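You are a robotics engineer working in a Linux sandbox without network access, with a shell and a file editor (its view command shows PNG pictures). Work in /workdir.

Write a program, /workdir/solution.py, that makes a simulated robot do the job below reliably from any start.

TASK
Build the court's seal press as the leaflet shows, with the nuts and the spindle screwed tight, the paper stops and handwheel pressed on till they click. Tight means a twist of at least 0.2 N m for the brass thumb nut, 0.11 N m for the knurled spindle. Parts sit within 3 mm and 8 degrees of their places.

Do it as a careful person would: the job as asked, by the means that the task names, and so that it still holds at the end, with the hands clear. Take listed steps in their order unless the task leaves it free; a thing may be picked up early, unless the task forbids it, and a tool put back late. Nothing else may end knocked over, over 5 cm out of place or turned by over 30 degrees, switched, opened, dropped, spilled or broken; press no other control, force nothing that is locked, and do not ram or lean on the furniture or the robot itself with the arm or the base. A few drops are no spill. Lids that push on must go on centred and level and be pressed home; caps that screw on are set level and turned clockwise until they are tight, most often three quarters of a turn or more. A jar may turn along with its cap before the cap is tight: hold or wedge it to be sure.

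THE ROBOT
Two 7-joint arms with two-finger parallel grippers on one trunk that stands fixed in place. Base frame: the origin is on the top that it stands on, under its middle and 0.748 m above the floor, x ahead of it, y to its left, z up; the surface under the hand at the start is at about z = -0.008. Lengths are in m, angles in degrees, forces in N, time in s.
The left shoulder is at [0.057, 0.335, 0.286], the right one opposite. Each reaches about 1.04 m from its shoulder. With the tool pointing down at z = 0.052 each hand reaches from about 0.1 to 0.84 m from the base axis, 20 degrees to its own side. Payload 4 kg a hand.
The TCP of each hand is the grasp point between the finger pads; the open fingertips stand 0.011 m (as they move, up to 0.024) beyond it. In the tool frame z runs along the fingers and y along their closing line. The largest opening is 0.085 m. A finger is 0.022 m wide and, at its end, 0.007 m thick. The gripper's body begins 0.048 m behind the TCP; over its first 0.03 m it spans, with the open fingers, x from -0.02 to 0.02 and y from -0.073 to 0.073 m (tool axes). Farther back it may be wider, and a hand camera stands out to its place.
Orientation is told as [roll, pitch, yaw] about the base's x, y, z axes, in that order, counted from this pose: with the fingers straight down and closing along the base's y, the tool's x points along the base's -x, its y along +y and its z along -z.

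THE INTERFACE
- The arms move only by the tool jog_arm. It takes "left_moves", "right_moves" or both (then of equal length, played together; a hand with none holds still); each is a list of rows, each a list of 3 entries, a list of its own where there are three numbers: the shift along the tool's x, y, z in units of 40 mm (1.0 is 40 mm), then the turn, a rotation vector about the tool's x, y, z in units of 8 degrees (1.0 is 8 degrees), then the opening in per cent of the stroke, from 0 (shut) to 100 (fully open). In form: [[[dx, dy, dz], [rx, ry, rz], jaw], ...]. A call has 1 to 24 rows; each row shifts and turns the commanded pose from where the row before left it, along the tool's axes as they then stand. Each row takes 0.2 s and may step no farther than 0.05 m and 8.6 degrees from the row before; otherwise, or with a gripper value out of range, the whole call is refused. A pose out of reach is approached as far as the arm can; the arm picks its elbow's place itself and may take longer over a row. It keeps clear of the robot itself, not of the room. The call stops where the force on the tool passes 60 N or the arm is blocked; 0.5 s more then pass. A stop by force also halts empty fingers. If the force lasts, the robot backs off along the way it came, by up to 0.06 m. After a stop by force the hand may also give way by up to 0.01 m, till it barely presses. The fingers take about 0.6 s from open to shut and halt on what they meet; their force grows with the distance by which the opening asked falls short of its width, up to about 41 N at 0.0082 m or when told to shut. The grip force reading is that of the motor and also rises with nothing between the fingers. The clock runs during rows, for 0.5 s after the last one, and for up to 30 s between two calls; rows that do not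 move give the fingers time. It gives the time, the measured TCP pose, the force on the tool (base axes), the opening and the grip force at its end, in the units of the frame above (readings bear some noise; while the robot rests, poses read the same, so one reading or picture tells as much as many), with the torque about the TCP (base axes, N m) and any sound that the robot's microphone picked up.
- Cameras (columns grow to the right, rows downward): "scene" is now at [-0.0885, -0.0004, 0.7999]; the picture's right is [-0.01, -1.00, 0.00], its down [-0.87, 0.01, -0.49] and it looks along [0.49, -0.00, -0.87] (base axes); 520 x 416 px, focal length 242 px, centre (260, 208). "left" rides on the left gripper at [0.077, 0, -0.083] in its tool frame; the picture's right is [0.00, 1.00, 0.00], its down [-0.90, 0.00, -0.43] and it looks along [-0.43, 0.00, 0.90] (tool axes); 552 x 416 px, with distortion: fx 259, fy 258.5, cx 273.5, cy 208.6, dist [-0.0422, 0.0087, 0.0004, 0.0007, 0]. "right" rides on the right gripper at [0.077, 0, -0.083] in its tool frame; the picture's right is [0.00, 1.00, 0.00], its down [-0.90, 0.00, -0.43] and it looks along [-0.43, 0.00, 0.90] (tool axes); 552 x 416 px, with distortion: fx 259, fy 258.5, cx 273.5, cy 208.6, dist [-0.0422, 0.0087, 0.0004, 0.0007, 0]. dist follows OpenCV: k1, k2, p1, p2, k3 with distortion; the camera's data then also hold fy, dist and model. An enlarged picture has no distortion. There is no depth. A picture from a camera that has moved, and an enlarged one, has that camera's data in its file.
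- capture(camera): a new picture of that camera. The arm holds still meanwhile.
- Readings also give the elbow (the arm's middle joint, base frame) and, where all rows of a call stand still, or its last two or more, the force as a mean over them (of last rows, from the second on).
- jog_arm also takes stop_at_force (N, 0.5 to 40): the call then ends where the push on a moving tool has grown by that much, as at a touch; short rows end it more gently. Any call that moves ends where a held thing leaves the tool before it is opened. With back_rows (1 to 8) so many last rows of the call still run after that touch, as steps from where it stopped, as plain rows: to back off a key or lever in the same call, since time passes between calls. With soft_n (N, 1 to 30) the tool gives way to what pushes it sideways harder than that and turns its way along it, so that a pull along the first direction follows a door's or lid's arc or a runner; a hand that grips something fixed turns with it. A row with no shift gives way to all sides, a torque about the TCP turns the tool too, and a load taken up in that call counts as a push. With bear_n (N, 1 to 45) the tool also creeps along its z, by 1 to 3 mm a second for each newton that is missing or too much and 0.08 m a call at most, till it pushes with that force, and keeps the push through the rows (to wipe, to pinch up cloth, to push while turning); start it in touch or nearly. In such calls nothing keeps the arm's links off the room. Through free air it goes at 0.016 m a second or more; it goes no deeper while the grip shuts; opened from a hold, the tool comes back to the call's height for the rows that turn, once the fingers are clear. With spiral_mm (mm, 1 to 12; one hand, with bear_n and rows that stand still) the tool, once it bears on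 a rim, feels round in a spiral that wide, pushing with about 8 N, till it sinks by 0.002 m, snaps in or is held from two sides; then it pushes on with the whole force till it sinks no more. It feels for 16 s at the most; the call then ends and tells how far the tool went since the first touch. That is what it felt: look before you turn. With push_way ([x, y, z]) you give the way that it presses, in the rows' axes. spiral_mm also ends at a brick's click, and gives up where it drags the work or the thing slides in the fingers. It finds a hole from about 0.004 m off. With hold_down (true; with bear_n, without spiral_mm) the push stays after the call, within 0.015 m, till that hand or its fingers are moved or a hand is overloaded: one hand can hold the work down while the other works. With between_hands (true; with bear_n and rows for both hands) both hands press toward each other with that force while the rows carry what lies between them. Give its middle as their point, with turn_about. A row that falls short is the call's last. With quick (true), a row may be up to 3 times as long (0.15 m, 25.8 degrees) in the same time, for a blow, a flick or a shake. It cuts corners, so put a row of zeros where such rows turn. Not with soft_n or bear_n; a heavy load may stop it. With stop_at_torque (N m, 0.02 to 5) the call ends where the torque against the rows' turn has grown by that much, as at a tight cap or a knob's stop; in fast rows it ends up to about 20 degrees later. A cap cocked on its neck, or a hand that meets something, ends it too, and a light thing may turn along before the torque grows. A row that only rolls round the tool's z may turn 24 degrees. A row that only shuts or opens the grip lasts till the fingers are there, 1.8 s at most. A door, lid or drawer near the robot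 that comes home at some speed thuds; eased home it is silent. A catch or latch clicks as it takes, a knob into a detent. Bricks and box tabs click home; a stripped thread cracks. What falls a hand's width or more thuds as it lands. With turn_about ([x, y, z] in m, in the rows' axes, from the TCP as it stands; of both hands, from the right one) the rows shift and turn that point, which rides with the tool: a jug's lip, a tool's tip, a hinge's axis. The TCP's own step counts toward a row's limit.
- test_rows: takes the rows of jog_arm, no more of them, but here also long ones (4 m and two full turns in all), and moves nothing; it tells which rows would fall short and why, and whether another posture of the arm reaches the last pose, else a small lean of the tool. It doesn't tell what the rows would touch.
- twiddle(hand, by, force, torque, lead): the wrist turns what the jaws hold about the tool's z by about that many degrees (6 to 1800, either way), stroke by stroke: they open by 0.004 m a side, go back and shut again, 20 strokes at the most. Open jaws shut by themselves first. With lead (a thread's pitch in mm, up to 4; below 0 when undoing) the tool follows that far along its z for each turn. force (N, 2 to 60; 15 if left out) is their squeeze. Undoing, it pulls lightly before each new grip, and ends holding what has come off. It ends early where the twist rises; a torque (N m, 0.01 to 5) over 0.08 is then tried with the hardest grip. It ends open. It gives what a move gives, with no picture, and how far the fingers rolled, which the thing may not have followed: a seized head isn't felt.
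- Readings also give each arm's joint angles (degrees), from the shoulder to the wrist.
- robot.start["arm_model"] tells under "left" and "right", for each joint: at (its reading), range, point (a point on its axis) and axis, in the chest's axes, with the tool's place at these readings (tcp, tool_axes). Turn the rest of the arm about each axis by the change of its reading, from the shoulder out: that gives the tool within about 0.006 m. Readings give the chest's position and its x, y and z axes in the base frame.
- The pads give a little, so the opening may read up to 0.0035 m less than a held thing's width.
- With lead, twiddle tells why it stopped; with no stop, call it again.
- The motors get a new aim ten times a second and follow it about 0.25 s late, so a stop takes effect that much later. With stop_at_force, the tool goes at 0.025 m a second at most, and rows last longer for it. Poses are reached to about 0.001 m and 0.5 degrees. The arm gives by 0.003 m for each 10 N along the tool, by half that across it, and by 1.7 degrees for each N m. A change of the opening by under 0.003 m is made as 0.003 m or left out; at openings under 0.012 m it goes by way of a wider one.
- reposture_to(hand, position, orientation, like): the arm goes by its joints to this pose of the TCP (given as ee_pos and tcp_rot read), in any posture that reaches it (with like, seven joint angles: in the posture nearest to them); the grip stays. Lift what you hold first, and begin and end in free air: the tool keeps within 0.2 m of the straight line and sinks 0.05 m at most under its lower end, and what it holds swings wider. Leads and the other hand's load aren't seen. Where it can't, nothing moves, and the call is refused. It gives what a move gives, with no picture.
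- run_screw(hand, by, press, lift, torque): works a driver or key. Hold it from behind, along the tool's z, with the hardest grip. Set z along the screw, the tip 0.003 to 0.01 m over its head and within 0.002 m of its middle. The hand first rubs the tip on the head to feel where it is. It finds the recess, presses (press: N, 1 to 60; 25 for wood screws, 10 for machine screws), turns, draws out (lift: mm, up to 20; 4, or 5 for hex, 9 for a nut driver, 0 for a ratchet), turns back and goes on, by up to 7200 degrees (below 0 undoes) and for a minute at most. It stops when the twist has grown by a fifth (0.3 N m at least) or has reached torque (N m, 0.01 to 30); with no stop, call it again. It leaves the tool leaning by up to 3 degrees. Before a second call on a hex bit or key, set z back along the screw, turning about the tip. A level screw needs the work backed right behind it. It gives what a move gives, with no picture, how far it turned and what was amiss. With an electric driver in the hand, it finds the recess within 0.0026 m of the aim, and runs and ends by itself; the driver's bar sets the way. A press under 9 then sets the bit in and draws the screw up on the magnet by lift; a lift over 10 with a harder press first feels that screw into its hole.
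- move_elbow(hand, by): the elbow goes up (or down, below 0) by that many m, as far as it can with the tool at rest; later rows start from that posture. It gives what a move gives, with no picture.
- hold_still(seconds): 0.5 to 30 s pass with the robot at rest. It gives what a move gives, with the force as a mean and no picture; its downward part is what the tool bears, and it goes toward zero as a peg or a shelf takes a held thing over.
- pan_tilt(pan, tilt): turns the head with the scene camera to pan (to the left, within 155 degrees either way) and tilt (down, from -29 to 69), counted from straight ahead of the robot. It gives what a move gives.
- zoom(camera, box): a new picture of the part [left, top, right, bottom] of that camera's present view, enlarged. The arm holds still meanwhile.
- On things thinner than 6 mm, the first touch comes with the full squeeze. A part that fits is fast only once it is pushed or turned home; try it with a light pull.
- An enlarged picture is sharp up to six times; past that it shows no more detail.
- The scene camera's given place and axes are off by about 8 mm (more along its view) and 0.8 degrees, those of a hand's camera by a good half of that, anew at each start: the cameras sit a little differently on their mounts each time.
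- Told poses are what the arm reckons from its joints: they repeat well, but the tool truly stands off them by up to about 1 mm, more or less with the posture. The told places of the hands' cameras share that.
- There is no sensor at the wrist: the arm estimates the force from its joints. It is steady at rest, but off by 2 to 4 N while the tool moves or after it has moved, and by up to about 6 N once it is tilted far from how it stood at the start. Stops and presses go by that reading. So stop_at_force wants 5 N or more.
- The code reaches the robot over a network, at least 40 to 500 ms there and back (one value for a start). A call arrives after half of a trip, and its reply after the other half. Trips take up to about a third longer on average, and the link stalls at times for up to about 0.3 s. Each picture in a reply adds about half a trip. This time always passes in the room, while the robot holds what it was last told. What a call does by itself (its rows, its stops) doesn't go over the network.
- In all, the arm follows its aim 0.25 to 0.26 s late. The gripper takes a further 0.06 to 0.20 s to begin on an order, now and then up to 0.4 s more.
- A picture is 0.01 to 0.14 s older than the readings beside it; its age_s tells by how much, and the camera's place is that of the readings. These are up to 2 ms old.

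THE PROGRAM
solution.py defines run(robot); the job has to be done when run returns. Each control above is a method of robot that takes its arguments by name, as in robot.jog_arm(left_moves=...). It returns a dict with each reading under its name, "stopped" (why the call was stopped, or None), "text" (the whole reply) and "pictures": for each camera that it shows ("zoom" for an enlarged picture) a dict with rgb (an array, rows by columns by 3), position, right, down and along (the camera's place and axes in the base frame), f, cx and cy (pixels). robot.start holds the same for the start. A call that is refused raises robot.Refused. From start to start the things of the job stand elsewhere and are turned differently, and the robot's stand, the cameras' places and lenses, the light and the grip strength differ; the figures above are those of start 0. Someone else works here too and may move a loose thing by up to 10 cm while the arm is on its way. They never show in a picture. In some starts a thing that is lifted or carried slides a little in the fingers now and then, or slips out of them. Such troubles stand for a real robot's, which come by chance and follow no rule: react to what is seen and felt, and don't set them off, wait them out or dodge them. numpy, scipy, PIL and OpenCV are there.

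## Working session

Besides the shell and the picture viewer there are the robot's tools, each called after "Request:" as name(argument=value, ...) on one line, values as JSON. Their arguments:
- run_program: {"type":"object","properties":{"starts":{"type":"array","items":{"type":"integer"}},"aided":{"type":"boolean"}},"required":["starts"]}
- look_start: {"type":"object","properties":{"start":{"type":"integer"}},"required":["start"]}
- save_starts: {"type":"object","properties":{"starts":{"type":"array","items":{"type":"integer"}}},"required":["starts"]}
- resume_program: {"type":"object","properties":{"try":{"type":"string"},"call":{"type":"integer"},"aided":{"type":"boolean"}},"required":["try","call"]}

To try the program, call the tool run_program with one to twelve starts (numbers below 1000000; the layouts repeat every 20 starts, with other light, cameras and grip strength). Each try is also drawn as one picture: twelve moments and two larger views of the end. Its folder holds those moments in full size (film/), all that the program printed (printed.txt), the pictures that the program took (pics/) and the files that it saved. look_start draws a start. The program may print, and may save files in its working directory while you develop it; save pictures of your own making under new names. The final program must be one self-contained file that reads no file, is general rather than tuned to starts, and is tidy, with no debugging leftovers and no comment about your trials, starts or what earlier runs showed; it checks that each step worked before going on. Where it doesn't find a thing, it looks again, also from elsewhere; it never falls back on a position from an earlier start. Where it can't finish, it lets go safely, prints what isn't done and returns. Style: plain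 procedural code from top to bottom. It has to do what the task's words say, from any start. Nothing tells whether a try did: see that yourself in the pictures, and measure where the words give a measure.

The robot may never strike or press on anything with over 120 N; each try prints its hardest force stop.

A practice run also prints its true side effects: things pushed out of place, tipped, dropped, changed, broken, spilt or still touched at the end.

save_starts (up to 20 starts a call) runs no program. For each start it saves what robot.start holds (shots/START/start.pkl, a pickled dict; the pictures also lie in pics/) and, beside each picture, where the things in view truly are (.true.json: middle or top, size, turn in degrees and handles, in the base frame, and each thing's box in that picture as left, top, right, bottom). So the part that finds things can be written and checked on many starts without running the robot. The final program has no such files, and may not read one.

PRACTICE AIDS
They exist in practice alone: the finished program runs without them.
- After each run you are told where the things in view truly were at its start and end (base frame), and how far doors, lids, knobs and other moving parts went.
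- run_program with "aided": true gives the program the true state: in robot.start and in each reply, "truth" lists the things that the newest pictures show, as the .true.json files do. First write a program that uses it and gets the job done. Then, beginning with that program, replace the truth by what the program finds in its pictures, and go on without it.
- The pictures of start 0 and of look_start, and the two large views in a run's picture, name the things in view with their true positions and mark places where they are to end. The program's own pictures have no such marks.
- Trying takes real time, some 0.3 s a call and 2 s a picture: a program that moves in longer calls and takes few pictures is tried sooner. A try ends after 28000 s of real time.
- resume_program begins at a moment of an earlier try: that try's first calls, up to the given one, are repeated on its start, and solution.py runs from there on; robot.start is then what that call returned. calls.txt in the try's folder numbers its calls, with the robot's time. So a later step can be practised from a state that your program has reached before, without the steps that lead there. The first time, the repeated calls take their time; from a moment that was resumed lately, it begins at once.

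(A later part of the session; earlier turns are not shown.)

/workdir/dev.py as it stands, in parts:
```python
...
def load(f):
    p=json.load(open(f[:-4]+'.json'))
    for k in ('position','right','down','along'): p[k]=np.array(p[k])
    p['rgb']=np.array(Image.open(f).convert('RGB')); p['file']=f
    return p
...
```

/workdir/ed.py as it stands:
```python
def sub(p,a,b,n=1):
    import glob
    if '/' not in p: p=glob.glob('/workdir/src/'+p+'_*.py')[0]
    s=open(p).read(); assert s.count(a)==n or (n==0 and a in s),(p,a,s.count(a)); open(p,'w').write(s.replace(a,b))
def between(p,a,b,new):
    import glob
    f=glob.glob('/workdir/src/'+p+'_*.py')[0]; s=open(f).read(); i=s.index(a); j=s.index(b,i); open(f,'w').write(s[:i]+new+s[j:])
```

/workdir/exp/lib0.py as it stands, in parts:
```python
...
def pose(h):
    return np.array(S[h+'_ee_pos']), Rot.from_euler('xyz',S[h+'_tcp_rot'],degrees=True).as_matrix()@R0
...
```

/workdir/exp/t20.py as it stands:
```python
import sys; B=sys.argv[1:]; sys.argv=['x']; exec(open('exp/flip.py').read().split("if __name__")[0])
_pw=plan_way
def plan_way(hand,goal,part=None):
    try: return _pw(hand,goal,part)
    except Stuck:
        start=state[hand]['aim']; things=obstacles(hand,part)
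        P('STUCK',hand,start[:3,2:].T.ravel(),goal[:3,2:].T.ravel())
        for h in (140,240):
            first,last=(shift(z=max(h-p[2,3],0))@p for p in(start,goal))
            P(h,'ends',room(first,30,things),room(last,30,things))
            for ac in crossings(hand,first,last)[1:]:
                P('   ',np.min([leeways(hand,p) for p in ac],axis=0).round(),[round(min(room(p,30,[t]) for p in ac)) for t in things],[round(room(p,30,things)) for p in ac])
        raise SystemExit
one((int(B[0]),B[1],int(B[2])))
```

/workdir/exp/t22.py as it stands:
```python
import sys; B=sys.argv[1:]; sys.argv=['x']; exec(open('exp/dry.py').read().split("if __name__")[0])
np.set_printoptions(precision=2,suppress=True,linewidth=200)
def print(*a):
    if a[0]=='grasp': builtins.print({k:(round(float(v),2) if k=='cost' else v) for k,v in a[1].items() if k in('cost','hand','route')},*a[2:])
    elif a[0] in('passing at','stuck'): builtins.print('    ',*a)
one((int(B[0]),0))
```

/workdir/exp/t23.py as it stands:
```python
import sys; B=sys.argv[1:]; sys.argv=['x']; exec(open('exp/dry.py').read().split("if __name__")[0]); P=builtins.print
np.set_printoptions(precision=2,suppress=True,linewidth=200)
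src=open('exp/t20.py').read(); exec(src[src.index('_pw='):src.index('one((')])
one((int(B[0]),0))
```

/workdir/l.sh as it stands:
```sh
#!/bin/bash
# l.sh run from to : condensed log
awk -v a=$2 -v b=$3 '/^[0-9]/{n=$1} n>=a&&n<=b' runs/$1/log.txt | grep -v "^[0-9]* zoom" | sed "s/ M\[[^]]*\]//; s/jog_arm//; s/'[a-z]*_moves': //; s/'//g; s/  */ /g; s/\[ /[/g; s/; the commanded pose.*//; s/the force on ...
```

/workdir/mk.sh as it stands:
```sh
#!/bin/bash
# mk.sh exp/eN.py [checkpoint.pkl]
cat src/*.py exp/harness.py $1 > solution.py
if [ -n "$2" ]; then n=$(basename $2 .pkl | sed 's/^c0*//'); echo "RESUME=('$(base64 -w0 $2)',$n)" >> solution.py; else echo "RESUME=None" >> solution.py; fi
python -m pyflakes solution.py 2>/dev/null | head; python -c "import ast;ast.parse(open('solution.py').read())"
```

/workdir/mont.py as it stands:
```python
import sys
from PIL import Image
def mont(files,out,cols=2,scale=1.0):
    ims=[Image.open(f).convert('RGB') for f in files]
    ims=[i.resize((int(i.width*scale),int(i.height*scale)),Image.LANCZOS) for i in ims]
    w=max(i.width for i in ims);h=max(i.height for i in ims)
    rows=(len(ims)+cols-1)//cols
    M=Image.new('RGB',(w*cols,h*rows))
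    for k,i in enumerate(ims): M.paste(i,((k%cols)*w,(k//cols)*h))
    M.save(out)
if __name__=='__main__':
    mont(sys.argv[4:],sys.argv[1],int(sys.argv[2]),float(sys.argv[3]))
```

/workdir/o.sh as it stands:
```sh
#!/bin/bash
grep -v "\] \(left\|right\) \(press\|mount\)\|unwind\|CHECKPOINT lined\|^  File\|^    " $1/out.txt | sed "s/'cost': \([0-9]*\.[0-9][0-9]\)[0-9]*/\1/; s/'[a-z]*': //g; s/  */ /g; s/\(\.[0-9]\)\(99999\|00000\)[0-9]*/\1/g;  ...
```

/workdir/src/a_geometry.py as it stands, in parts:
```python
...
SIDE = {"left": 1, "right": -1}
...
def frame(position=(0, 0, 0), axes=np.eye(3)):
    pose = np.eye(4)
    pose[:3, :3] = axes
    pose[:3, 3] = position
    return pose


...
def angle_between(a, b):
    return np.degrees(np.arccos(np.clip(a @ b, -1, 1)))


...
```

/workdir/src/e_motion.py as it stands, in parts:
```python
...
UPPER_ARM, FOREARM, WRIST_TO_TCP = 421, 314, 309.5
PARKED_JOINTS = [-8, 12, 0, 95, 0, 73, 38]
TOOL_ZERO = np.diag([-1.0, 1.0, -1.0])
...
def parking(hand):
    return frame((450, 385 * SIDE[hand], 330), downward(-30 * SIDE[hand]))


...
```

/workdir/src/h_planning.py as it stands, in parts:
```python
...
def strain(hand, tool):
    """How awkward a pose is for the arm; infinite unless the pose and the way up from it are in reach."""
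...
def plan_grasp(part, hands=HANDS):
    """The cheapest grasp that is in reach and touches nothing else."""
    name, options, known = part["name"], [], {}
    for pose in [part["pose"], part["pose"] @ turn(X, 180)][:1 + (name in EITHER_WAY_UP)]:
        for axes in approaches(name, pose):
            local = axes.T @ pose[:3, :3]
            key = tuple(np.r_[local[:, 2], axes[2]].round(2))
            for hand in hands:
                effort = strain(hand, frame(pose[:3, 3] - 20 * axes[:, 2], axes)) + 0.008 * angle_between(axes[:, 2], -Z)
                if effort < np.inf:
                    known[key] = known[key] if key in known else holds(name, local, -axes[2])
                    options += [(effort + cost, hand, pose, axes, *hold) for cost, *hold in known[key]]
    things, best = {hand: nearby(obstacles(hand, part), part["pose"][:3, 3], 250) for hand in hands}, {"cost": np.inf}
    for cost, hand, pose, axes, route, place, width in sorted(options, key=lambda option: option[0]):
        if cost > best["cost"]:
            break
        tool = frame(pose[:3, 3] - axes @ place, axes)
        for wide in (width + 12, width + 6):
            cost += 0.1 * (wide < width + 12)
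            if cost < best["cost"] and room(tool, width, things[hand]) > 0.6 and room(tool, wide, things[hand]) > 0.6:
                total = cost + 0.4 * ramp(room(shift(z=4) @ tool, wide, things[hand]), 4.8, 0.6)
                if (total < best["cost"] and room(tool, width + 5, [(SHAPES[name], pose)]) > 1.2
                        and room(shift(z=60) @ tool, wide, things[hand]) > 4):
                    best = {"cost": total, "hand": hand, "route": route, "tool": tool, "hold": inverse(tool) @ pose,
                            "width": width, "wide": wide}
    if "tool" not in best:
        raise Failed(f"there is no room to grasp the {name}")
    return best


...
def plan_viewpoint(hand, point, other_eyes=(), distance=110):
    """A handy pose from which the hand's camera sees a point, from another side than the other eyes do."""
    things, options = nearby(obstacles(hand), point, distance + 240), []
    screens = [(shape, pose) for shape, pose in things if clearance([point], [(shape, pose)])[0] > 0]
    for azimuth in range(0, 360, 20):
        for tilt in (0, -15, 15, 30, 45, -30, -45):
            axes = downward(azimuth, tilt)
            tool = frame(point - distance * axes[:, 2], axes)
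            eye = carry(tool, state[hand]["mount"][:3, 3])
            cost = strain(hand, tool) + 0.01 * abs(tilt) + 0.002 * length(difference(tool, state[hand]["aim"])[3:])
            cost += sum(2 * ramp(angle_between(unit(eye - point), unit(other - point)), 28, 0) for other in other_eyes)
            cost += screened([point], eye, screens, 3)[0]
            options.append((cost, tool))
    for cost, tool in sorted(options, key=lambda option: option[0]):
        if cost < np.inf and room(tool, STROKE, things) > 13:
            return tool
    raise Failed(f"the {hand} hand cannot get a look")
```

```bash
cd /workdir && ./o.sh runs/023_start42 | grep -A1 "inspect.*brass pillar" | grep -v "^--" | cut -c1-160; ls runs/023_start42/k0[34]*a.jpg | tr '\n' ' '; python - <<'E'
import pickle,numpy as np
st=pickle.load(open('/workdir/st/state2.pkl','rb'))
for p in st['parts']:
    if p['name']=='brass pillar': print(p['pose'].round(2), (np.linalg.inv(st['press'])@p['pose'])[:3,3])
E
```

```text
[306 547s] inspect left brass pillar 0.45 lean 0.7 moved [-0.81 -0.42 -0.05] settle [0. 0. -0.15] TRUE err [-0.6 -0.3 -0.6] tilt 0
[306 547s] grasp {0.31, 'left', 'ready', 19.8, 31.8} [0. 0. -1. 0. 0. 22.23] tilt 0
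[330 594s] inspect left brass pillar 0.52 lean 90.3 moved [1.27 0.59 -0.64] settle [0. 0. -0.64] TRUE err [-1. 0.4 -1. ] tilt 90
[330 594s] grasp {1.49, 'left', 'pass on', 19.8, 31.8} [-0.97 -0. 0.26 -11. -0. 21.61] tilt 15
[350 628s] inspect right brass pillar 0.57 lean 89.9 moved [1.86 0.98 -0.08] settle [0. 0. -0.08] TRUE err [0.1 0.4 -0.5] tilt 90
[350 628s] grasp {1.34, 'right', 'pass on', 19.8, 31.8} [-1. -0. -0. -11. 0. 15.47] tilt 0
[390 701s] inspect left brass pillar 0.52 lean 90.0 moved [-0.24 -1.27 0.03] settle [0. 0. -0.38] TRUE err [-0.7 0.1 0.5] tilt 90
[390 701s] grasp {2.62, 'left', 'pass on', 19.8, 31.8} [0.79 -0. 0.61 3. 0. 26.06] tilt 38
runs/023_start42/k0306a.jpg runs/023_start42/k0310a.jpg runs/023_start42/k0314a.jpg runs/023_start42/k0319a.jpg runs/023_start42/k0330a.jpg runs/023_start42/k0333a.jpg runs/023_start42/k0337a.jpg runs/023_start42/k0350a.jpg runs/023_start42/k0353a.jpg runs/023_start42/k0357a.jpg runs/023_start42/k0359a.jpg runs/023_start42/k0362a.jpg runs/023_start42/k0368a.jpg runs/023_start42/k0371a.jpg runs/023_start42/k0372a.jpg runs/023_start42/k0378a.jpg runs/023_start42/k0390a.jpg runs/023_start42/k0394a.jpg runs/023_start42/k0398a.jpg runs/023_start42/k0403a.jpg runs/023_start42/k0406a.jpg runs/023_start42/k0412a.jpg runs/023_start42/k0415a.jpg runs/023_start42/k0416a.jpg runs/023_start42/k0422a.jpg runs/023_start42/k0433a.jpg runs/023_start42/k0436a.jpg runs/023_start42/k0440a.jpg runs/023_start42/k0443a.jpg runs/023_start42/k0444a.jpg runs/023_start42/k0452a.jpg runs/023_start42/k0463a.jpg runs/023_start42/k0466a.jpg runs/023_start42/k0470a.jpg runs/023_start42/k0473a.jpg runs/023_start42/k0474a.jpg runs/023_start42/k0480a.jpg runs/023_start42/k0486a.jpg runs/023_start42/k0491a.jpg runs/023_start42/k0496a.jpg [[-0.0000e+00  1.0000e-01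  1.0000e+00  4.7308e+02]
 [-0.0000e+00  1.0000e+00 -1.0000e-01 -3.4222e+02]
 [-1.0000e+00 -0.0000e+00  0.0000e+00  2.5500e+00]
 [ 0.0000e+00  0.0000e+00  0.0000e+00  1.0000e+00]] [ 2.56836226e+02  1.68217748e+02 -1.00000002e-01]
[[  1.    -0.     0.   387.28]
 [  0.     1.    -0.    93.57]
 [ -0.     0.     1.    14.55]
 [  0.     0.     0.     1.  ]] [-166.15786569   32.73878409   11.9       ]
```

```bash
cd /workdir && python mont.py v/a.png 3 1.0 runs/023_start42/k0390a.jpg runs/023_start42/k0390b.jpg runs/023_start42/k0394a.jpg; ./l.sh 023_start42 391 403 200
```

```text
391 t=709.0 {24} | l [454.3 -340.6 78.1] [-5.3 36.8 164.4] F[1.9 1.5 3.5] o=32.4 sw=15 q=[68 69 -13 44 54 62 -82] e=[213 -31 439]
392 t=710.4 {4} | l [455.9 -340.8 78. ] [0.2 37.4 174.0] F[1.9 0.6 1.6] o=32.4 sw=14 q=[68 69 -12 43 53 62 -89] e=[211 -33 437]
393 t=711.8 {4} | l [455.5 -340.9 47.8] [0.2 37.4 173.9] F[3.0 0.2 3.2] o=32.4 sw=13 q=[69 71 -11 44 53 59 -91] e=[211 -39 422]
 # last look 0.55 [0.16 -0.19 0. -0. -0. 0.32]
395 t=713.8 {6 stop_at_force: 10} | l [455.3 -340.8 21.6] [0.1 37.4 173.9] F[2.0 -0.1 2.8] o=32.4 sw=14 q=[68 74 -12 44 55 58 -93] e=[214 -43 406]
396 t=714.8 {1} | l [455.2 -340.6 22.5] [0.1 37.4 173.9] F[2.1 -0.4 1.2] o=18.4 sw=14 q=[68 74 -12 44 55 58 -93] e=[214 -43 406]
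397 t=716.6 {6} | l [455.7 -340.5 78.3] [0.1 37.4 173.9] F[1.7 1.2 0.8] o=18.4 sw=14 q=[68 69 -13 43 53 62 -89] e=[212 -32 437]
 # hold 0.7 [0.12 0.15 -0.6 -0.02 -1.8 0.03] o 18.4 TRUE err [-0.3 0.3 1.1] tilt 90
 # passing at [0.17 -0.62 -0.77 380. 90. 190. ] [-0.26 0.97 -0.01] 0.99
399 t=723.8 {24} | l [378.9 158.1 140.6] [7.2 13.2 138.7] F[2.5 1.6 2.7] o=18.4 sw=27 q=[-27 29 -60 125 29 31 -9] e=[232 426 658]
400 t=726.0 {8} | l [379.3 89.4 190.8] [-0.1 40.0 105.0] F[1.5 -0.4 1.0] o=18.4 sw=45 q=[-44 40 -80 132 39 14 17] e=[244 523 611]
401 t=730.8 move_elbow {by: 0.3} | l [379.1 88.9 190.7] [0.0 40.1 105.0] F[2.6 0.1 2.0] o=18.4 sw=13 q=[-21 18 -38 132 -65 26 120] e=[179 382 686] >> left hand out of reach approached as far as the ar
402 t=732.0 {3} | l [380.4 90.1 189.7] [0.0 40.1 105.0] F[1.4 -0.5 2.2] o=18.4 sw=13 q=[-21 19 -38 132 -65 26 120] e=[181 384 685]
 # hold 0.65 [-0.25 -0.12 0.34 -0. 0.13 0. ] o 18.4 TRUE err [-1. -0.2 1.2] tilt 87
```

View /workdir/v/a.png

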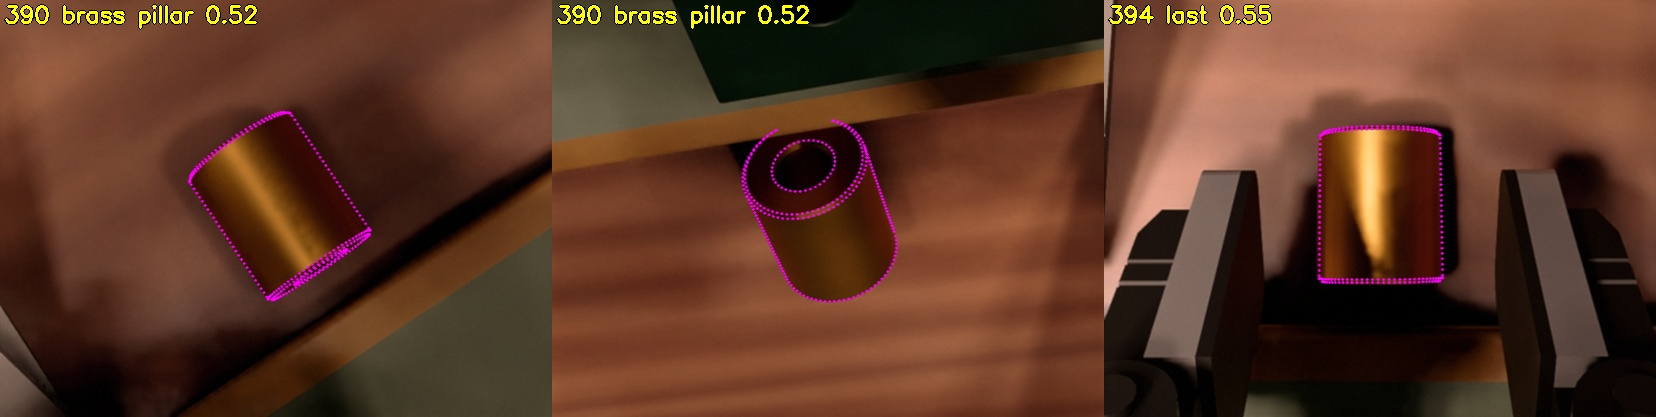

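```bash
cd /workdir && python - <<'E'
from ed import *
sub('e','PARKED_JOINTS = [-8, 12, 0, 95, 0, 73, 38]','PARKED_JOINTS = [-8, 11, 0, 77, 0, 92, 38]')
sub('e','(450, 385 * SIDE[hand], 330)','(450, 385 * SIDE[hand], 400)')
E
time PYTHONPATH=$PYTHONPATH:. python -W ignore exp/dry.py 0 2 4 17 9; ./mk.sh exp/none.py; rm -rf bak/src_024; cp -r src bak/src_024
```

```text
 2 lS8,lP8 rP8 l r r r l l lP38 r r rS15,r lS,lP[13s] l  T=56
 4 lP23 rP15 lS22,l l lP7 l r r l r l l lS22,lP l  T=44
17 lP15 lP r l lP7,(pc1.5) rP15 l r r r r l42 lP8 r  T=42
 9 lS30,lP8 rP22 l l lP60,<stuck left>,<the left hand finds no clear way.>,lP60,<stuck left>,<the left hand finds no clear way.>,lP15[15s] rP52 l r r r l r rP22 l  T=55
real	1m51.731s
user	3m15.001s
sys	0m0.169s
```

```bash
cd /workdir && PYTHONPATH=$PYTHONPATH:. python -W ignore exp/t23.py 9 & cd /workdir;  PYTHONPATH=$PYTHONPATH:. python -W ignore exp/t22.py 9 > v/t.txt; wait; sed -n 7,20p v/t.txt
```

```text
STUCK left [ -0.2   -0.17  -0.97 266.54 310.65 124.94] [ -0.22  -0.84  -0.5  248.42 306.14 111.43]
140 ends 16.0 1.8277035056245268
    [ 56. 366.  33.  38. 135.  95. 150. 135. 925.] [2, 16, 16, 16, 16, 16, 16, 16, 16, 16, 16, 16, 16, 16, 16, 16, 16, 16, 16, 16, 16, 16] [16, 16, 16, 16, 16, 16, 16, 2]
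    [ 92. 294.  35.  36. 133.  95. 154. 145. 923.] [2, 16, 16, 16, 16, 16, 16, 16, 16, 16, 16, 16, 16, 16, 16, 16, 16, 16, 16, 16, 16, 16] [16, 16, 16, 16, 16, 16, 16, 2]
240 ends 16.0 1.8277035056245268
    [102. 347.  54.  21. 129.  97. 150. 135. 928.] [2, 16, 16, 16, 16, 16, 16, 16, 16, 16, 16, 16, 16, 16, 16, 16, 16, 16, 16, 16, 16, 16] [16, 16, 16, 16, 16, 16, 16, 2]
    [108. 263.  55.  21. 128.  96. 154. 145. 924.] [2, 16, 16, 16, 16, 16, 16, 16, 16, 16, 16, 16, 16, 16, 16, 16, 16, 16, 16, 16, 16, 16] [16, 16, 16, 16, 16, 16, 16, 2]
{'cost': 0.85, 'hand': 'left', 'route': 'ready'} [-0. -0. -1.  0.  0. 45.] tilt 0
{'cost': 1.74, 'hand': 'left', 'route': 'pass on'} [ 0.87  0.    0.5  11.    0.   22.83] tilt 60
     stuck left
{'cost': 1.74, 'hand': 'left', 'route': 'pass on'} [ 0.87  0.    0.5  11.    0.   22.83] tilt 60
     stuck left
{'cost': 1.53, 'hand': 'left', 'route': 'pass on'} [ 0.26 -0.    0.97 -0.    0.   25.83] tilt 15
     passing at [  0.26  -0.97  -0.   380.   180.   260.  ] [-0.25  0.93  0.26] 1.27
{'cost': 1.8, 'hand': 'right', 'route': 'pass on'} [ 0.79 -0.    0.61  9.    0.   24.33] tilt 52
     passing at [  0.     0.5   -0.87 300.    90.   190.  ] [ 0.   -0.99  0.13] 0.92
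{'cost': 0.64, 'hand': 'left', 'route': 'ready'} [-0.    0.   -1.   -0.    0.   21.17] tilt 0
{'cost': 0.29, 'hand': 'right', 'route': 'ready'} [ 0.   -0.   -1.    0.    0.   22.23] tilt 0
{'cost': 0.41, 'hand': 'right', 'route': 'ready'} [-0.   -0.   -1.   -0.    0.   22.23] tilt 0
{'cost': 0.43, 'hand': 'right', 'route': 'ready'} [ 0.    0.   -1.    0.    0.   18.83] tilt 0
{'cost': 0.41, 'hand': 'left', 'route': 'ready'} [-0.    0.   -1.    0.    0.   21.07] tilt 0
```

```bash
cd /workdir && python - <<'E'
from ed import *
sub('h','''part["pose"][:3, 3], 250) for hand''','''part["pose"][:3, 3], 380) for hand''')
sub('h','''                effort = strain(hand, frame(pose[:3, 3] - 20 * axes[:, 2], axes)) + 0.008 * angle_between(axes[:, 2], -Z)
''','''                effort = strain(hand, frame(pose[:3, 3] - 20 * axes[:, 2], axes))
                effort += np.interp(angle_between(axes[:, 2], -Z), (0, 35, 60), (0, 0.28, 0.7))
''')
sub('h','point, distance + 240), []','point, distance + 330), []')
E
time PYTHONPATH=$PYTHONPATH:. python -W ignore exp/dry.py 0; ./mk.sh exp/none.py; rm -rf bak/src_024; cp -r src bak/src_024
```

```text
 0 lP8 rP8 r l lP37 r l l r r l l23 lP8 r  T=40
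 1 lP22 rP15 r r l r l l rP38 r lS7,l lS14,l lP15 l  T=46
 2 lS8,lP8 rP8 l r r r l l lP38 r r rS15,r lS,lP[14s] l  T=60
 3 rP15 lP52 l l r r l r rP37 r lS22,l l rP22[15s] l  T=51
 4 lP23 rP15 lS22,l l lP7 l r r l r l l lS22,lP l  T=46
 5 lP15 rP7 r r lP15 rP7 l r rP r r l lP l  T=45
 6 lP rP23 l l r rP38 l r rP37 r r l lP30 l  T=38
 7 lP15 rS,rP l r l rP22 l l r r l l rP l  T=44
 8 rP rS38,rP22 r l r l l l l r lS23,l rS30,r lP8 l  T=37
 9 lS30,lP8 rP22 l l lP15 rP38 l r r r l r rP22 l  T=37
10 rP rP8 r l l rP37 l r rP15 r lS2,l rS15,r lP l  T=45
11 lP8 rP15 r l rP37 lP30 l l rP38 r r rS15,r lP22 l  T=49
12 lP22 rP52 l l rP37 lP1 l l rP22 r l l23 lP r  T=43
13 lP22 rP8 r l r r l l rP22 r r l rS,rP[15s] l  T=48
14 lS15,lP8 rP20 r l r lP37 l r r r lS7,l l lP r  T=50
15 lP8 rP15 r l r r l l rP15 r r r lP r  T=43
16 lP8 rS30,rP8 l l l rP37 l r rP r lS15,l rS22,r lP8 r  T=52
17 lP15 lP r l lP7,(pc1.5) rP15 l r r r r l42 lP8 r  T=45
18 lP15 rP15 r l r l l l rP37 r lS8,l rS22,r lP r  T=47
19 lP23 rP15 r r l rP37 l l l r lS7,l r43 lP l  T=44
real	7m37.402s
user	15m4.513s
sys	0m0.288s
```

Request:
run_program(starts=[60,65,66,70,73,74,75,78,64,69,62,79], aided=true)

```text
start 60: the program ran to its end; ended at 1611 s after 600 calls; force stops 0; side effects: none; picture: runs/024_start60/film.png
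truly, at the start (base frame, m): red counter die middle [0.275, 0.122, 0.008], turned 74.0 degrees; brass seal die middle [0.287, -0.15, 0.024], turned -83.0 degrees; steel guide bar middle [0.413, 0.218, 0.014], turned -83.0 degrees; green bridge middle [0.466, -0.147, 0.017], turned 101.0 degrees; long black pillar middle [0.238, 0.329, 0.02], turned 89.0 degrees; short brass pillar middle [0.413, 0.045, 0.014], turned -18.0 degrees; long black pillar middle [0.446, -0.279, 0.02], turned 117.0 degrees; short brass pillar middle [0.395, -0.206, 0.014], turned 174.0 degrees; brass thumb nut middle [0.387, 0.367, 0.002], turned 112.0 degrees; white paper stop middle [0.437, 0.296, 0.008], turned -84.0 degrees; brass thumb nut middle [0.351, -0.223, 0.009], turned 174.0 degrees; white paper stop middle [0.344, -0.345, -0.002], turned 77.0 degrees; knurled spindle middle [0.371, 0.174, 0.015], turned 32.0 degrees; black handwheel middle [0.369, -0.125, 0.01], turned -83.0 degrees; seal press leaflet middle [0.585, 0.047, 0.125], turned -83.0 degrees; seal press base middle [0.332, 0.017, 0.055], turned -83.0 degrees
truly, at the end (base frame, m): red counter die middle [0.332, 0.016, 0.024], turned 96.0 degrees; brass seal die middle [0.333, 0.016, 0.052], turned -76.0 degrees; steel guide bar middle [0.333, 0.016, 0.058], turned -83.0 degrees; green bridge middle [0.332, 0.016, 0.093], turned 97.0 degrees; short brass pillar middle [0.326, 0.068, 0.074], turned -11.0 degrees; long black pillar middle [0.339, -0.035, 0.036], turned 154.0 degrees; short brass pillar middle [0.339, -0.035, 0.074], turned -149.0 degrees; brass thumb nut middle [0.339, -0.035, 0.105], turned -52.0 degrees; white paper stop middle [0.362, 0.046, 0.022], turned -173.0 degrees; brass thumb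 nut middle [0.326, 0.068, 0.105], turned -178.0 degrees; white paper stop middle [0.368, -0.005, 0.022], turned -103.0 degrees; knurled spindle middle [0.332, 0.016, 0.101], turned -153.0 degrees; black handwheel middle [0.332, 0.016, 0.123], turned -76.0 degrees

start 65: the program ran to its end; ended at 1582 s after 651 calls; force stops 0; side effects: none; picture: runs/024_start65/film.png
truly, at the start (base frame, m): red counter die middle [0.226, 0.059, 0.015], turned -68.0 degrees; brass seal die middle [0.423, -0.076, 0.031], turned 179.0 degrees; steel guide bar middle [0.424, 0.185, 0.021], turned -94.0 degrees; green bridge middle [0.398, -0.194, 0.024], turned -94.0 degrees; long black pillar middle [0.247, 0.296, 0.027], turned -74.0 degrees; short brass pillar middle [0.324, 0.171, 0.021], turned 82.0 degrees; long black pillar middle [0.348, -0.318, 0.027], turned 131.0 degrees; short brass pillar middle [0.46, -0.281, 0.008], turned 84.0 degrees; brass thumb nut middle [0.309, 0.306, 0.016], turned -17.0 degrees; white paper stop middle [0.353, 0.269, 0.015], turned 26.0 degrees; brass thumb nut middle [0.271, -0.319, 0.016], turned 158.0 degrees; white paper stop middle [0.337, -0.273, 0.015], turned 122.0 degrees; knurled spindle middle [0.226, -0.058, 0.022], turned -2.0 degrees; black handwheel middle [0.256, -0.164, 0.016], turned 52.0 degrees; seal press leaflet middle [0.56, -0.014, 0.131], turned -94.0 degrees; seal press base middle [0.306, 0.003, 0.062], turned -94.0 degrees
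truly, at the end (base frame, m): red counter die middle [0.306, 0.002, 0.03], turned -27.0 degrees; brass seal die middle [0.307, 0.002, 0.059], turned -154.0 degrees; steel guide bar middle [0.307, 0.003, 0.064], turned -94.0 degrees; green bridge middle [0.306, 0.002, 0.1], turned -94.0 degrees; long black pillar middle [0.31, 0.054, 0.042], turned 115.0 degrees; short brass pillar middle [0.31, 0.054, 0.08], turned 18.0 degrees; long black pillar middle [0.303, -0.05, 0.042], turned 165.0 degrees; short brass pillar middle [0.303, -0.049, 0.08], turned 96.0 degrees; brass thumb nut middle [0.31, 0.054, 0.111], turned -49.0 degrees; white paper stop middle [0.341, 0.026, 0.029], turned -79.0 degrees; brass thumb nut middle [0.303, -0.05, 0.111], turned 172.0 degrees; white paper stop middle [0.338, -0.026, 0.029], turned -163.0 degrees; black handwheel middle [0.306, 0.002, 0.129], turned 75.0 degrees

start 66: the program ran to its end; ended at 1669 s after 691 calls; force stops 0; side effects: none; picture: runs/024_start66/film.png
truly, at the start (base frame, m): red counter die middle [0.408, 0.116, 0.011], turned 162.0 degrees; brass seal die middle [0.235, -0.161, 0.027], turned -75.0 degrees; steel guide bar middle [0.404, 0.219, 0.017], turned -92.0 degrees; green bridge middle [0.401, -0.162, 0.02], turned -92.0 degrees; long black pillar middle [0.333, 0.27, 0.023], turned 6.0 degrees; short brass pillar middle [0.278, 0.15, 0.017], turned -107.0 degrees; long black pillar middle [0.195, -0.282, 0.023], turned 29.0 degrees; brass thumb nut middle [0.283, 0.302, 0.012], turned -137.0 degrees; white paper stop middle [0.424, 0.321, 0.011], turned -123.0 degrees; brass thumb nut middle [0.341, -0.288, 0.012], turned 69.0 degrees; knurled spindle middle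 [0.233, 0.214, 0.018], turned 123.0 degrees; black handwheel middle [0.307, -0.157, 0.012], turned -101.0 degrees; seal press leaflet middle [0.548, 0.024, 0.127], turned -92.0 degrees; seal press base middle [0.293, 0.032, 0.058], turned -92.0 degrees; seal press board middle [0.308, 0.032, 0.013], turned -92.0 degrees
truly, at the end (base frame, m): red counter die middle [0.293, 0.032, 0.027], turned 115.0 degrees; brass seal die middle [0.294, 0.032, 0.055], turned -48.0 degrees; steel guide bar middle [0.294, 0.032, 0.061], turned -92.0 degrees; green bridge middle [0.293, 0.032, 0.096], turned -92.0 degrees; long black pillar middle [0.295, 0.085, 0.039], turned 3.0 degrees; short brass pillar middle [0.296, 0.084, 0.077], turned -108.0 degrees; long black pillar middle [0.291, -0.02, 0.039], turned 105.0 degrees; short brass pillar middle [0.291, -0.02, 0.077], turned -17.0 degrees; brass thumb nut middle [0.295, 0.084, 0.108], turned -169.0 degrees; white paper stop middle [0.327, 0.057, 0.025], turned -67.0 degrees; brass thumb nut middle [0.291, -0.02, 0.108], turned 49.0 degrees; white paper stop middle [0.325, 0.005, 0.025], turned -174.0 degrees; black handwheel middle [0.293, 0.032, 0.126], turned -87.0 degrees

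start 70: the program ran to its end; ended at 1644 s after 650 calls; force stops 0; side effects: none; picture: runs/024_start70/film.png
truly, at the start (base frame, m): red counter die middle [0.393, -0.154, 0.006], turned -116.0 degrees; brass seal die middle [0.255, -0.226, 0.023], turned 2.0 degrees; steel guide bar middle [0.442, 0.08, 0.012], turned -97.0 degrees; green bridge middle [0.397, -0.297, 0.016], turned -97.0 degrees; long black pillar middle [0.428, 0.193, 0.018], turned -101.0 degrees; short brass pillar middle [0.257, 0.027, 0.012], turned 128.0 degrees; long black pillar middle [0.21, -0.413, 0.018], turned 99.0 degrees; short brass pillar middle [0.374, -0.462, 0.0], turned -5.0 degrees; brass thumb nut middle [0.505, 0.148, 0.002], turned -50.0 degrees; white paper stop middle [0.303, 0.263, -0.003], turned 77.0 degrees; brass thumb nut middle [0.295, -0.422, 0.007], turned -146.0 degrees; white paper stop middle [0.415, -0.391, 0.007], turned 120.0 degrees; knurled spindle middle [0.386, 0.077, 0.013], turned 175.0 degrees; black handwheel middle [0.318, -0.242, 0.008], turned -97.0 degrees; seal press leaflet middle [0.568, -0.126, 0.123], turned -97.0 degrees; seal press base middle [0.315, -0.096, 0.054], turned -97.0 degrees
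truly, at the end (base frame, m): red counter die middle [0.315, -0.095, 0.022], turned -63.0 degrees; brass seal die middle [0.316, -0.096, 0.051], turned 26.0 degrees; steel guide bar middle [0.316, -0.096, 0.056], turned -97.0 degrees; green bridge middle [0.315, -0.096, 0.092], turned -97.0 degrees; long black pillar middle [0.321, -0.045, 0.034], turned -139.0 degrees; short brass pillar middle [0.322, -0.044, 0.072], turned 122.0 degrees; long black pillar middle [0.309, -0.148, 0.034], turned -15.0 degrees; short brass pillar middle [0.309, -0.148, 0.072], turned -169.0 degrees; brass thumb nut middle [0.321, -0.044, 0.103], turned 168.0 degrees; white paper stop middle [0.345, -0.126, 0.02], turned -35.0 degrees; brass thumb nut middle [0.309, -0.148, 0.103], turned 172.0 degrees; white paper stop middle [0.351, -0.074, 0.02], turned 113.0 degrees; knurled spindle middle [0.315, -0.096, 0.099], turned -135.0 degrees; black handwheel middle [0.315, -0.096, 0.121], turned -88.0 degrees; seal press leaflet middle [0.568, -0.126, 0.123], turned -97.0 degrees

start 73: the program ran to its end; ended at 1613 s after 620 calls; force stops 0; side effects: none; picture: runs/024_start73/film.png
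truly, at the start (base frame, m): red counter die middle [0.368, -0.019, 0.011], turned -90.0 degrees; brass seal die middle [0.205, -0.151, 0.027], turned 30.0 degrees; steel guide bar middle [0.392, 0.184, 0.017], turned -90.0 degrees; green bridge middle [0.393, -0.196, 0.02], turned -90.0 degrees; long black pillar middle [0.293, 0.261, 0.023], turned 101.0 degrees; short brass pillar middle [0.408, 0.086, 0.017], turned 148.0 degrees; long black pillar middle [0.412, -0.319, 0.023], turned -87.0 degrees; short brass pillar middle [0.352, -0.364, 0.004], turned 179.0 degrees; brass thumb nut middle [0.344, 0.248, 0.012], turned 86.0 degrees; brass thumb nut middle [0.272, -0.312, 0.012], turned 126.0 degrees; white paper stop middle [0.325, -0.277, 0.011], turned 62.0 degrees; knurled spindle middle [0.219, 0.082, 0.018], turned 30.0 degrees; black handwheel middle [0.3, -0.191, 0.012], turned -19.0 degrees; seal press leaflet middle [0.542, -0.005, 0.127], turned -90.0 degrees; seal press base middle [0.287, -0.006, 0.058], turned -90.0 degrees; seal press board middle [0.302, -0.006, 0.013], turned -90.0 degrees
truly, at the end (base frame, m): red counter die middle [0.287, -0.006, 0.026], turned -48.0 degrees; brass seal die middle [0.288, -0.006, 0.055], turned 54.0 degrees; steel guide bar middle [0.287, -0.006, 0.06], turned -90.0 degrees; green bridge middle [0.287, -0.006, 0.096], turned -90.0 degrees; long black pillar middle [0.287, 0.046, 0.038], turned 86.0 degrees; short brass pillar middle [0.287, 0.046, 0.076], turned 133.0 degrees; long black pillar middle [0.287, -0.058, 0.038], turned -59.0 degrees; short brass pillar middle [0.287, -0.058, 0.076], turned -87.0 degrees; brass thumb nut middle [0.287, 0.046, 0.107], turned 72.0 degrees; white paper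 stop middle [0.32, -0.032, 0.025], turned -108.0 degrees; brass thumb nut middle [0.287, -0.058, 0.107], turned 121.0 degrees; white paper stop middle [0.32, 0.02, 0.025], turned 128.0 degrees; black handwheel middle [0.287, -0.006, 0.125], turned -18.0 degrees

start 74: the program ran to its end; ended at 1715 s after 738 calls; force stops 0; side effects: none; picture: runs/024_start74/film.png
truly, at the start (base frame, m): red counter die middle [0.238, 0.11, 0.009], turned 100.0 degrees; brass seal die middle [0.327, -0.16, 0.025], turned -40.0 degrees; steel guide bar middle [0.408, 0.211, 0.015], turned -83.0 degrees; green bridge middle [0.454, -0.166, 0.018], turned -83.0 degrees; long black pillar middle [0.175, 0.323, 0.021], turned -48.0 degrees; short brass pillar middle [0.304, 0.163, 0.015], turned 85.0 degrees; long black pillar middle [0.458, -0.27, 0.021], turned -58.0 degrees; short brass pillar middle [0.382, -0.224, 0.015], turned 88.0 degrees; brass thumb nut middle [0.377, 0.326, 0.01], turned 80.0 degrees; white paper stop middle [0.301, 0.353, -0.001], turned 62.0 degrees; brass thumb nut middle [0.342, -0.26, 0.01], turned 57.0 degrees; white paper stop middle [0.41, -0.317, 0.007], turned -128.0 degrees; knurled spindle middle [0.419, 0.105, 0.016], turned 167.0 degrees; black handwheel middle [0.444, -0.045, 0.01], turned -105.0 degrees; seal press leaflet middle [0.579, 0.041, 0.125], turned -83.0 degrees; seal press base middle [0.327, 0.01, 0.056], turned -83.0 degrees
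truly, at the end (base frame, m): red counter die middle [0.327, 0.01, 0.025], turned 122.0 degrees; brass seal die middle [0.326, 0.01, 0.053], turned -33.0 degrees; steel guide bar middle [0.327, 0.011, 0.059], turned -83.0 degrees; green bridge middle [0.326, 0.011, 0.094], turned -83.0 degrees; long black pillar middle [0.32, 0.062, 0.037], turned -80.0 degrees; short brass pillar middle [0.333, -0.041, 0.075], turned 48.0 degrees; long black pillar middle [0.333, -0.041, 0.037], turned -25.0 degrees; brass thumb nut middle [0.32, 0.062, 0.106], turned 137.0 degrees; white paper stop middle [0.356, 0.04, 0.023], turned -3.0 degrees; brass thumb nut middle [0.333, -0.041, 0.106], turned 70.0 degrees; white paper stop middle [0.362, -0.012, 0.023], turned -145.0 degrees; knurled spindle middle [0.326, 0.011, 0.102], turned -80.0 degrees; black handwheel middle [0.326, 0.011, 0.124], turned -82.0 degrees

start 75: the program ran to its end; ended at 1531 s after 610 calls; force stops 0; side effects: none; picture: runs/024_start75/film.png
truly, at the start (base frame, m): red counter die middle [0.308, 0.157, 0.007], turned -84.0 degrees; brass seal die middle [0.261, -0.141, 0.024], turned 100.0 degrees; steel guide bar middle [0.449, 0.131, 0.013], turned -89.0 degrees; green bridge middle [0.452, -0.249, 0.017], turned -89.0 degrees; long black pillar middle [0.27, 0.261, 0.019], turned 81.0 degrees; short brass pillar middle [0.327, 0.042, 0.013], turned 88.0 degrees; long black pillar middle [0.384, -0.314, 0.019], turned -33.0 degrees; short brass pillar middle [0.287, -0.365, 0.013], turned -101.0 degrees; brass thumb nut middle [0.33, 0.256, 0.008], turned 94.0 degrees; white paper stop middle [0.369, 0.266, 0.008], turned -52.0 degrees; brass thumb nut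 middle [0.468, -0.351, 0.008], turned -100.0 degrees; white paper stop middle [0.332, -0.346, 0.008], turned 48.0 degrees; knurled spindle middle [0.333, 0.095, 0.014], turned 111.0 degrees; black handwheel middle [0.439, -0.106, 0.009], turned 179.0 degrees; seal press leaflet middle [0.6, -0.057, 0.124], turned -89.0 degrees; seal press base middle [0.345, -0.06, 0.054], turned -89.0 degrees
truly, at the end (base frame, m): red counter die middle [0.346, -0.06, 0.023], turned -23.0 degrees; brass seal die middle [0.346, -0.061, 0.052], turned 100.0 degrees; steel guide bar middle [0.346, -0.061, 0.057], turned -90.0 degrees; green bridge middle [0.345, -0.06, 0.092], turned -89.0 degrees; long black pillar middle [0.345, -0.008, 0.035], turned 50.0 degrees; short brass pillar middle [0.345, -0.008, 0.073], turned 104.0 degrees; long black pillar middle [0.346, -0.112, 0.035], turned -2.0 degrees; short brass pillar middle [0.346, -0.112, 0.073], turned -154.0 degrees; brass thumb nut middle [0.345, -0.008, 0.104], turned 67.0 degrees; white paper stop middle [0.378, -0.034, 0.021], turned -180.0 degrees; brass thumb nut middle [0.346, -0.112, 0.104], turned -86.0 degrees; white paper stop middle [0.379, -0.086, 0.021], turned 97.0 degrees; knurled spindle middle [0.345, -0.06, 0.1], turned -83.0 degrees; black handwheel middle [0.345, -0.06, 0.122], turned -167.0 degrees

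start 78: the program ran to its end; ended at 1517 s after 636 calls; force stops 0; side effects: none; picture: runs/024_start78/film.png
truly, at the start (base frame, m): red counter die middle [0.217, 0.114, 0.013], turned 11.0 degrees; brass seal die middle [0.261, -0.213, 0.03], turned -141.0 degrees; steel guide bar middle [0.402, 0.164, 0.019], turned -94.0 degrees; green bridge middle [0.376, -0.215, 0.023], turned -94.0 degrees; long black pillar middle [0.334, 0.252, 0.025], turned -128.0 degrees; short brass pillar middle [0.338, 0.157, 0.019], turned 14.0 degrees; long black pillar middle [0.316, -0.261, 0.025], turned 56.0 degrees; short brass pillar middle [0.203, -0.273, 0.019], turned -134.0 degrees; brass thumb nut middle [0.368, 0.296, 0.014], turned 81.0 degrees; brass thumb nut middle [0.226, -0.329, 0.014], turned -93.0 degrees; white paper stop middle [0.349, -0.316, 0.013], turned 23.0 degrees; knurled spindle middle [0.275, -0.142, 0.02], turned 74.0 degrees; black handwheel middle [0.383, -0.06, 0.015], turned 114.0 degrees; seal press leaflet middle [0.542, -0.02, 0.13], turned -93.0 degrees; seal press base middle [0.284, -0.018, 0.06], turned -94.0 degrees; seal press board middle [0.299, -0.019, 0.015], turned -94.0 degrees
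truly, at the end (base frame, m): red counter die middle [0.284, -0.019, 0.029], turned 22.0 degrees; brass seal die middle [0.284, -0.019, 0.057], turned -129.0 degrees; steel guide bar middle [0.285, -0.018, 0.063], turned -94.0 degrees; green bridge middle [0.284, -0.019, 0.098], turned -94.0 degrees; long black pillar middle [0.288, 0.033, 0.041], turned -133.0 degrees; short brass pillar middle [0.288, 0.033, 0.079], turned -50.0 degrees; long black pillar middle [0.281, -0.071, 0.041], turned 53.0 degrees; short brass pillar middle [0.281, -0.071, 0.079], turned -121.0 degrees; brass thumb nut middle [0.288, 0.033, 0.11], turned 126.0 degrees; white paper stop middle [0.319, 0.005, 0.027], turned -78.0 degrees; brass thumb nut middle [0.281, -0.07, 0.11], turned -145.0 degrees; white paper stop middle [0.315, -0.047, 0.027], turned -168.0 degrees; knurled spindle middle [0.284, -0.019, 0.106], turned -92.0 degrees; black handwheel middle [0.284, -0.019, 0.128], turned 125.0 degrees

start 64: the program ran to its end; ended at 1845 s after 619 calls; force stops 0; side effects: none; picture: runs/024_start64/film.png
truly, at the start (base frame, m): red counter die middle [0.216, 0.213, 0.011], turned 160.0 degrees; brass seal die middle [0.177, -0.092, 0.027], turned -91.0 degrees; steel guide bar middle [0.355, 0.254, 0.017], turned -91.0 degrees; green bridge middle [0.333, -0.004, 0.012], turned -94.0 degrees; long black pillar middle [0.317, 0.31, 0.023], turned -42.0 degrees; short brass pillar middle [0.27, 0.165, 0.017], turned 91.0 degrees; long black pillar middle [0.311, -0.211, 0.023], turned 26.0 degrees; short brass pillar middle [0.349, -0.248, 0.017], turned 132.0 degrees; brass thumb nut middle [0.399, 0.306, 0.012], turned -15.0 degrees;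 white paper stop middle [0.236, 0.381, 0.011], turned 10.0 degrees; brass thumb nut middle [0.238, -0.188, 0.012], turned 86.0 degrees; white paper stop middle [0.218, -0.247, 0.011], turned -159.0 degrees; knurled spindle middle [0.273, 0.237, 0.018], turned -39.0 degrees; black handwheel middle [0.262, -0.079, 0.012], turned -91.0 degrees; seal press leaflet middle [0.5, 0.06, 0.127], turned -91.0 degrees; seal press base middle [0.246, 0.066, 0.058], turned -91.0 degrees
truly, at the end (base frame, m): red counter die middle [0.246, 0.066, 0.026], turned 38.0 degrees; brass seal die middle [0.246, 0.066, 0.055], turned -78.0 degrees; steel guide bar middle [0.246, 0.066, 0.06], turned -92.0 degrees; green bridge middle [0.246, 0.067, 0.096], turned -91.0 degrees; long black pillar middle [0.247, 0.118, 0.038], turned 115.0 degrees; short brass pillar middle [0.247, 0.119, 0.076], turned 89.0 degrees; long black pillar middle [0.244, 0.014, 0.038], turned 24.0 degrees; short brass pillar middle [0.244, 0.014, 0.076], turned 131.0 degrees; brass thumb nut middle [0.247, 0.119, 0.107], turned -76.0 degrees; white paper stop middle [0.279, 0.092, 0.025], turned -76.0 degrees; brass thumb nut middle [0.244, 0.015, 0.107], turned 93.0 degrees; white paper stop middle [0.278, 0.04, 0.025], turned 156.0 degrees; knurled spindle middle [0.246, 0.067, 0.103], turned -143.0 degrees; black handwheel middle [0.246, 0.067, 0.125], turned -93.0 degrees

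start 69: the program ran to its end; ended at 1664 s after 660 calls; force stops 0; side effects: none; picture: runs/024_start69/film.png
truly, at the start (base frame, m): red counter die middle [0.369, 0.158, 0.006], turned 36.0 degrees; brass seal die middle [0.29, -0.25, 0.023], turned 75.0 degrees; steel guide bar middle [0.448, 0.151, 0.012], turned -92.0 degrees; green bridge middle [0.398, -0.16, 0.008], turned -1.0 degrees; long black pillar middle [0.246, 0.292, 0.018], turned -40.0 degrees; short brass pillar middle [0.257, 0.004, 0.012], turned 159.0 degrees; long black pillar middle [0.223, -0.302, 0.018], turned -162.0 degrees; short brass pillar middle [0.387, -0.258, 0.012], turned -30.0 degrees; brass thumb nut middle [0.485, 0.268, 0.007], turned 154.0 degrees; white paper stop middle [0.309, 0.314, -0.003], turned 71.0 degrees; brass thumb nut middle [0.44, -0.365, 0.007], turned -46.0 degrees; white paper stop middle [0.242, -0.398, -0.003], turned -58.0 degrees; knurled spindle middle [0.398, 0.09, 0.013], turned 151.0 degrees; black handwheel middle [0.452, 0.022, 0.008], turned -89.0 degrees; seal press leaflet middle [0.589, -0.045, 0.123], turned -92.0 degrees; seal press base middle [0.335, -0.034, 0.054], turned -92.0 degrees
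truly, at the end (base frame, m): red counter die middle [0.335, -0.034, 0.022], turned 4.0 degrees; brass seal die middle [0.335, -0.034, 0.051], turned 97.0 degrees; steel guide bar middle [0.335, -0.034, 0.056], turned -93.0 degrees; green bridge middle [0.335, -0.035, 0.092], turned 87.0 degrees; long black pillar middle [0.337, 0.018, 0.034], turned 79.0 degrees; short brass pillar middle [0.337, 0.018, 0.072], turned 157.0 degrees; long black pillar middle [0.333, -0.086, 0.034], turned -66.0 degrees; short brass pillar middle [0.333, -0.086, 0.072], turned -4.0 degrees; brass thumb nut middle [0.337, 0.018, 0.103], turned 105.0 degrees; white paper stop middle [0.369, -0.009, 0.02], turned -87.0 degrees; brass thumb nut middle [0.332, -0.086, 0.103], turned -21.0 degrees; white paper stop middle [0.367, -0.061, 0.02], turned -65.0 degrees; knurled spindle middle [0.335, -0.035, 0.099], turned 170.0 degrees; black handwheel middle [0.335, -0.035, 0.121], turned -92.0 degrees

start 62: the program ran to its end; ended at 1757 s after 755 calls; force stops 0; side effects: none; picture: runs/024_start62/film.png
truly, at the start (base frame, m): red counter die middle [0.351, 0.148, 0.009], turned -33.0 degrees; brass seal die middle [0.422, -0.114, 0.026], turned -155.0 degrees; steel guide bar middle [0.462, 0.109, 0.015], turned -97.0 degrees; green bridge middle [0.418, -0.268, 0.019], turned -97.0 degrees; long black pillar middle [0.328, 0.219, 0.021], turned 32.0 degrees; short brass pillar middle [0.387, 0.094, 0.015], turned 84.0 degrees; long black pillar middle [0.4, -0.397, 0.021], turned -176.0 degrees; short brass pillar middle [0.474, -0.343, 0.002], turned -96.0 degrees; brass thumb nut middle [0.371, 0.259, 0.01], turned -68.0 degrees; white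 paper stop middle [0.363, 0.214, 0.01], turned -150.0 degrees; brass thumb nut middle [0.345, -0.363, 0.01], turned 53.0 degrees; white paper stop middle [0.364, -0.458, 0.0], turned -100.0 degrees; knurled spindle middle [0.38, 0.044, 0.016], turned 159.0 degrees; black handwheel middle [0.277, -0.209, 0.011], turned -119.0 degrees; seal press leaflet middle [0.589, -0.097, 0.126], turned -97.0 degrees; seal press base middle [0.336, -0.068, 0.056], turned -97.0 degrees
truly, at the end (base frame, m): red counter die middle [0.336, -0.068, 0.025], turned -100.0 degrees; brass seal die middle [0.335, -0.068, 0.054], turned -147.0 degrees; steel guide bar middle [0.336, -0.068, 0.059], turned -97.0 degrees; green bridge middle [0.336, -0.068, 0.094], turned -97.0 degrees; long black pillar middle [0.341, -0.017, 0.037], turned 24.0 degrees; short brass pillar middle [0.342, -0.017, 0.075], turned -13.0 degrees; long black pillar middle [0.33, -0.12, 0.037], turned -123.0 degrees; short brass pillar middle [0.33, -0.12, 0.075], turned 47.0 degrees; brass thumb nut middle [0.341, -0.016, 0.106], turned -128.0 degrees; white paper stop middle [0.371, -0.046, 0.023], turned 178.0 degrees; brass thumb nut middle [0.329, -0.12, 0.106], turned -8.0 degrees; white paper stop middle [0.365, -0.098, 0.023], turned 75.0 degrees; knurled spindle middle [0.336, -0.068, 0.102], turned -122.0 degrees; black handwheel middle [0.336, -0.068, 0.124], turned -96.0 degrees

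start 79: the program ran to its end; ended at 1603 s after 608 calls; force stops 0; side effects: none; picture: runs/024_start79/film.png
truly, at the start (base frame, m): red counter die middle [0.239, 0.116, 0.012], turned 20.0 degrees; brass seal die middle [0.42, -0.043, 0.029], turned 3.0 degrees; steel guide bar middle [0.411, 0.176, 0.018], turned -92.0 degrees; green bridge middle [0.398, -0.204, 0.022], turned -92.0 degrees; long black pillar middle [0.445, 0.271, 0.024], turned -21.0 degrees; short brass pillar middle [0.334, 0.166, 0.018], turned -80.0 degrees; long black pillar middle [0.185, -0.301, 0.024], turned 33.0 degrees; short brass pillar middle [0.335, -0.281, 0.018], turned -40.0 degrees; brass thumb nut middle [0.361, 0.315, 0.013], turned -19.0 degrees; brass thumb nut middle [0.186, -0.345, 0.008], turned -10.0 degrees; white paper stop middle [0.263, -0.24, 0.013], turned -132.0 degrees; knurled spindle middle [0.408, 0.023, 0.019], turned 89.0 degrees; black handwheel middle [0.314, -0.156, 0.014], turned -92.0 degrees; seal press leaflet middle [0.554, -0.019, 0.129], turned -92.0 degrees; seal press base middle [0.3, -0.01, 0.059], turned -92.0 degrees; seal press board middle [0.315, -0.011, 0.014], turned -92.0 degrees
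truly, at the end (base frame, m): red counter die middle [0.299, -0.01, 0.028], turned 32.0 degrees; brass seal die middle [0.3, -0.01, 0.057], turned 8.0 degrees; steel guide bar middle [0.3, -0.011, 0.062], turned -92.0 degrees; green bridge middle [0.299, -0.01, 0.098], turned -92.0 degrees; long black pillar middle [0.301, 0.041, 0.04], turned -54.0 degrees; short brass pillar middle [0.301, 0.042, 0.078], turned -37.0 degrees; long black pillar middle [0.297, -0.062, 0.04], turned 110.0 degrees; short brass pillar middle [0.298, -0.062, 0.078], turned -42.0 degrees; brass thumb nut middle [0.301, 0.041, 0.109], turned -87.0 degrees; white paper stop middle [0.333, 0.014, 0.026], turned 177.0 degrees; brass thumb nut middle [0.297, -0.062, 0.109], turned 104.0 degrees; white paper stop middle [0.331, -0.038, 0.026], turned 155.0 degrees; knurled spindle middle [0.299, -0.01, 0.105], turned -72.0 degrees; black handwheel middle [0.299, -0.01, 0.127], turned -95.0 degrees
```

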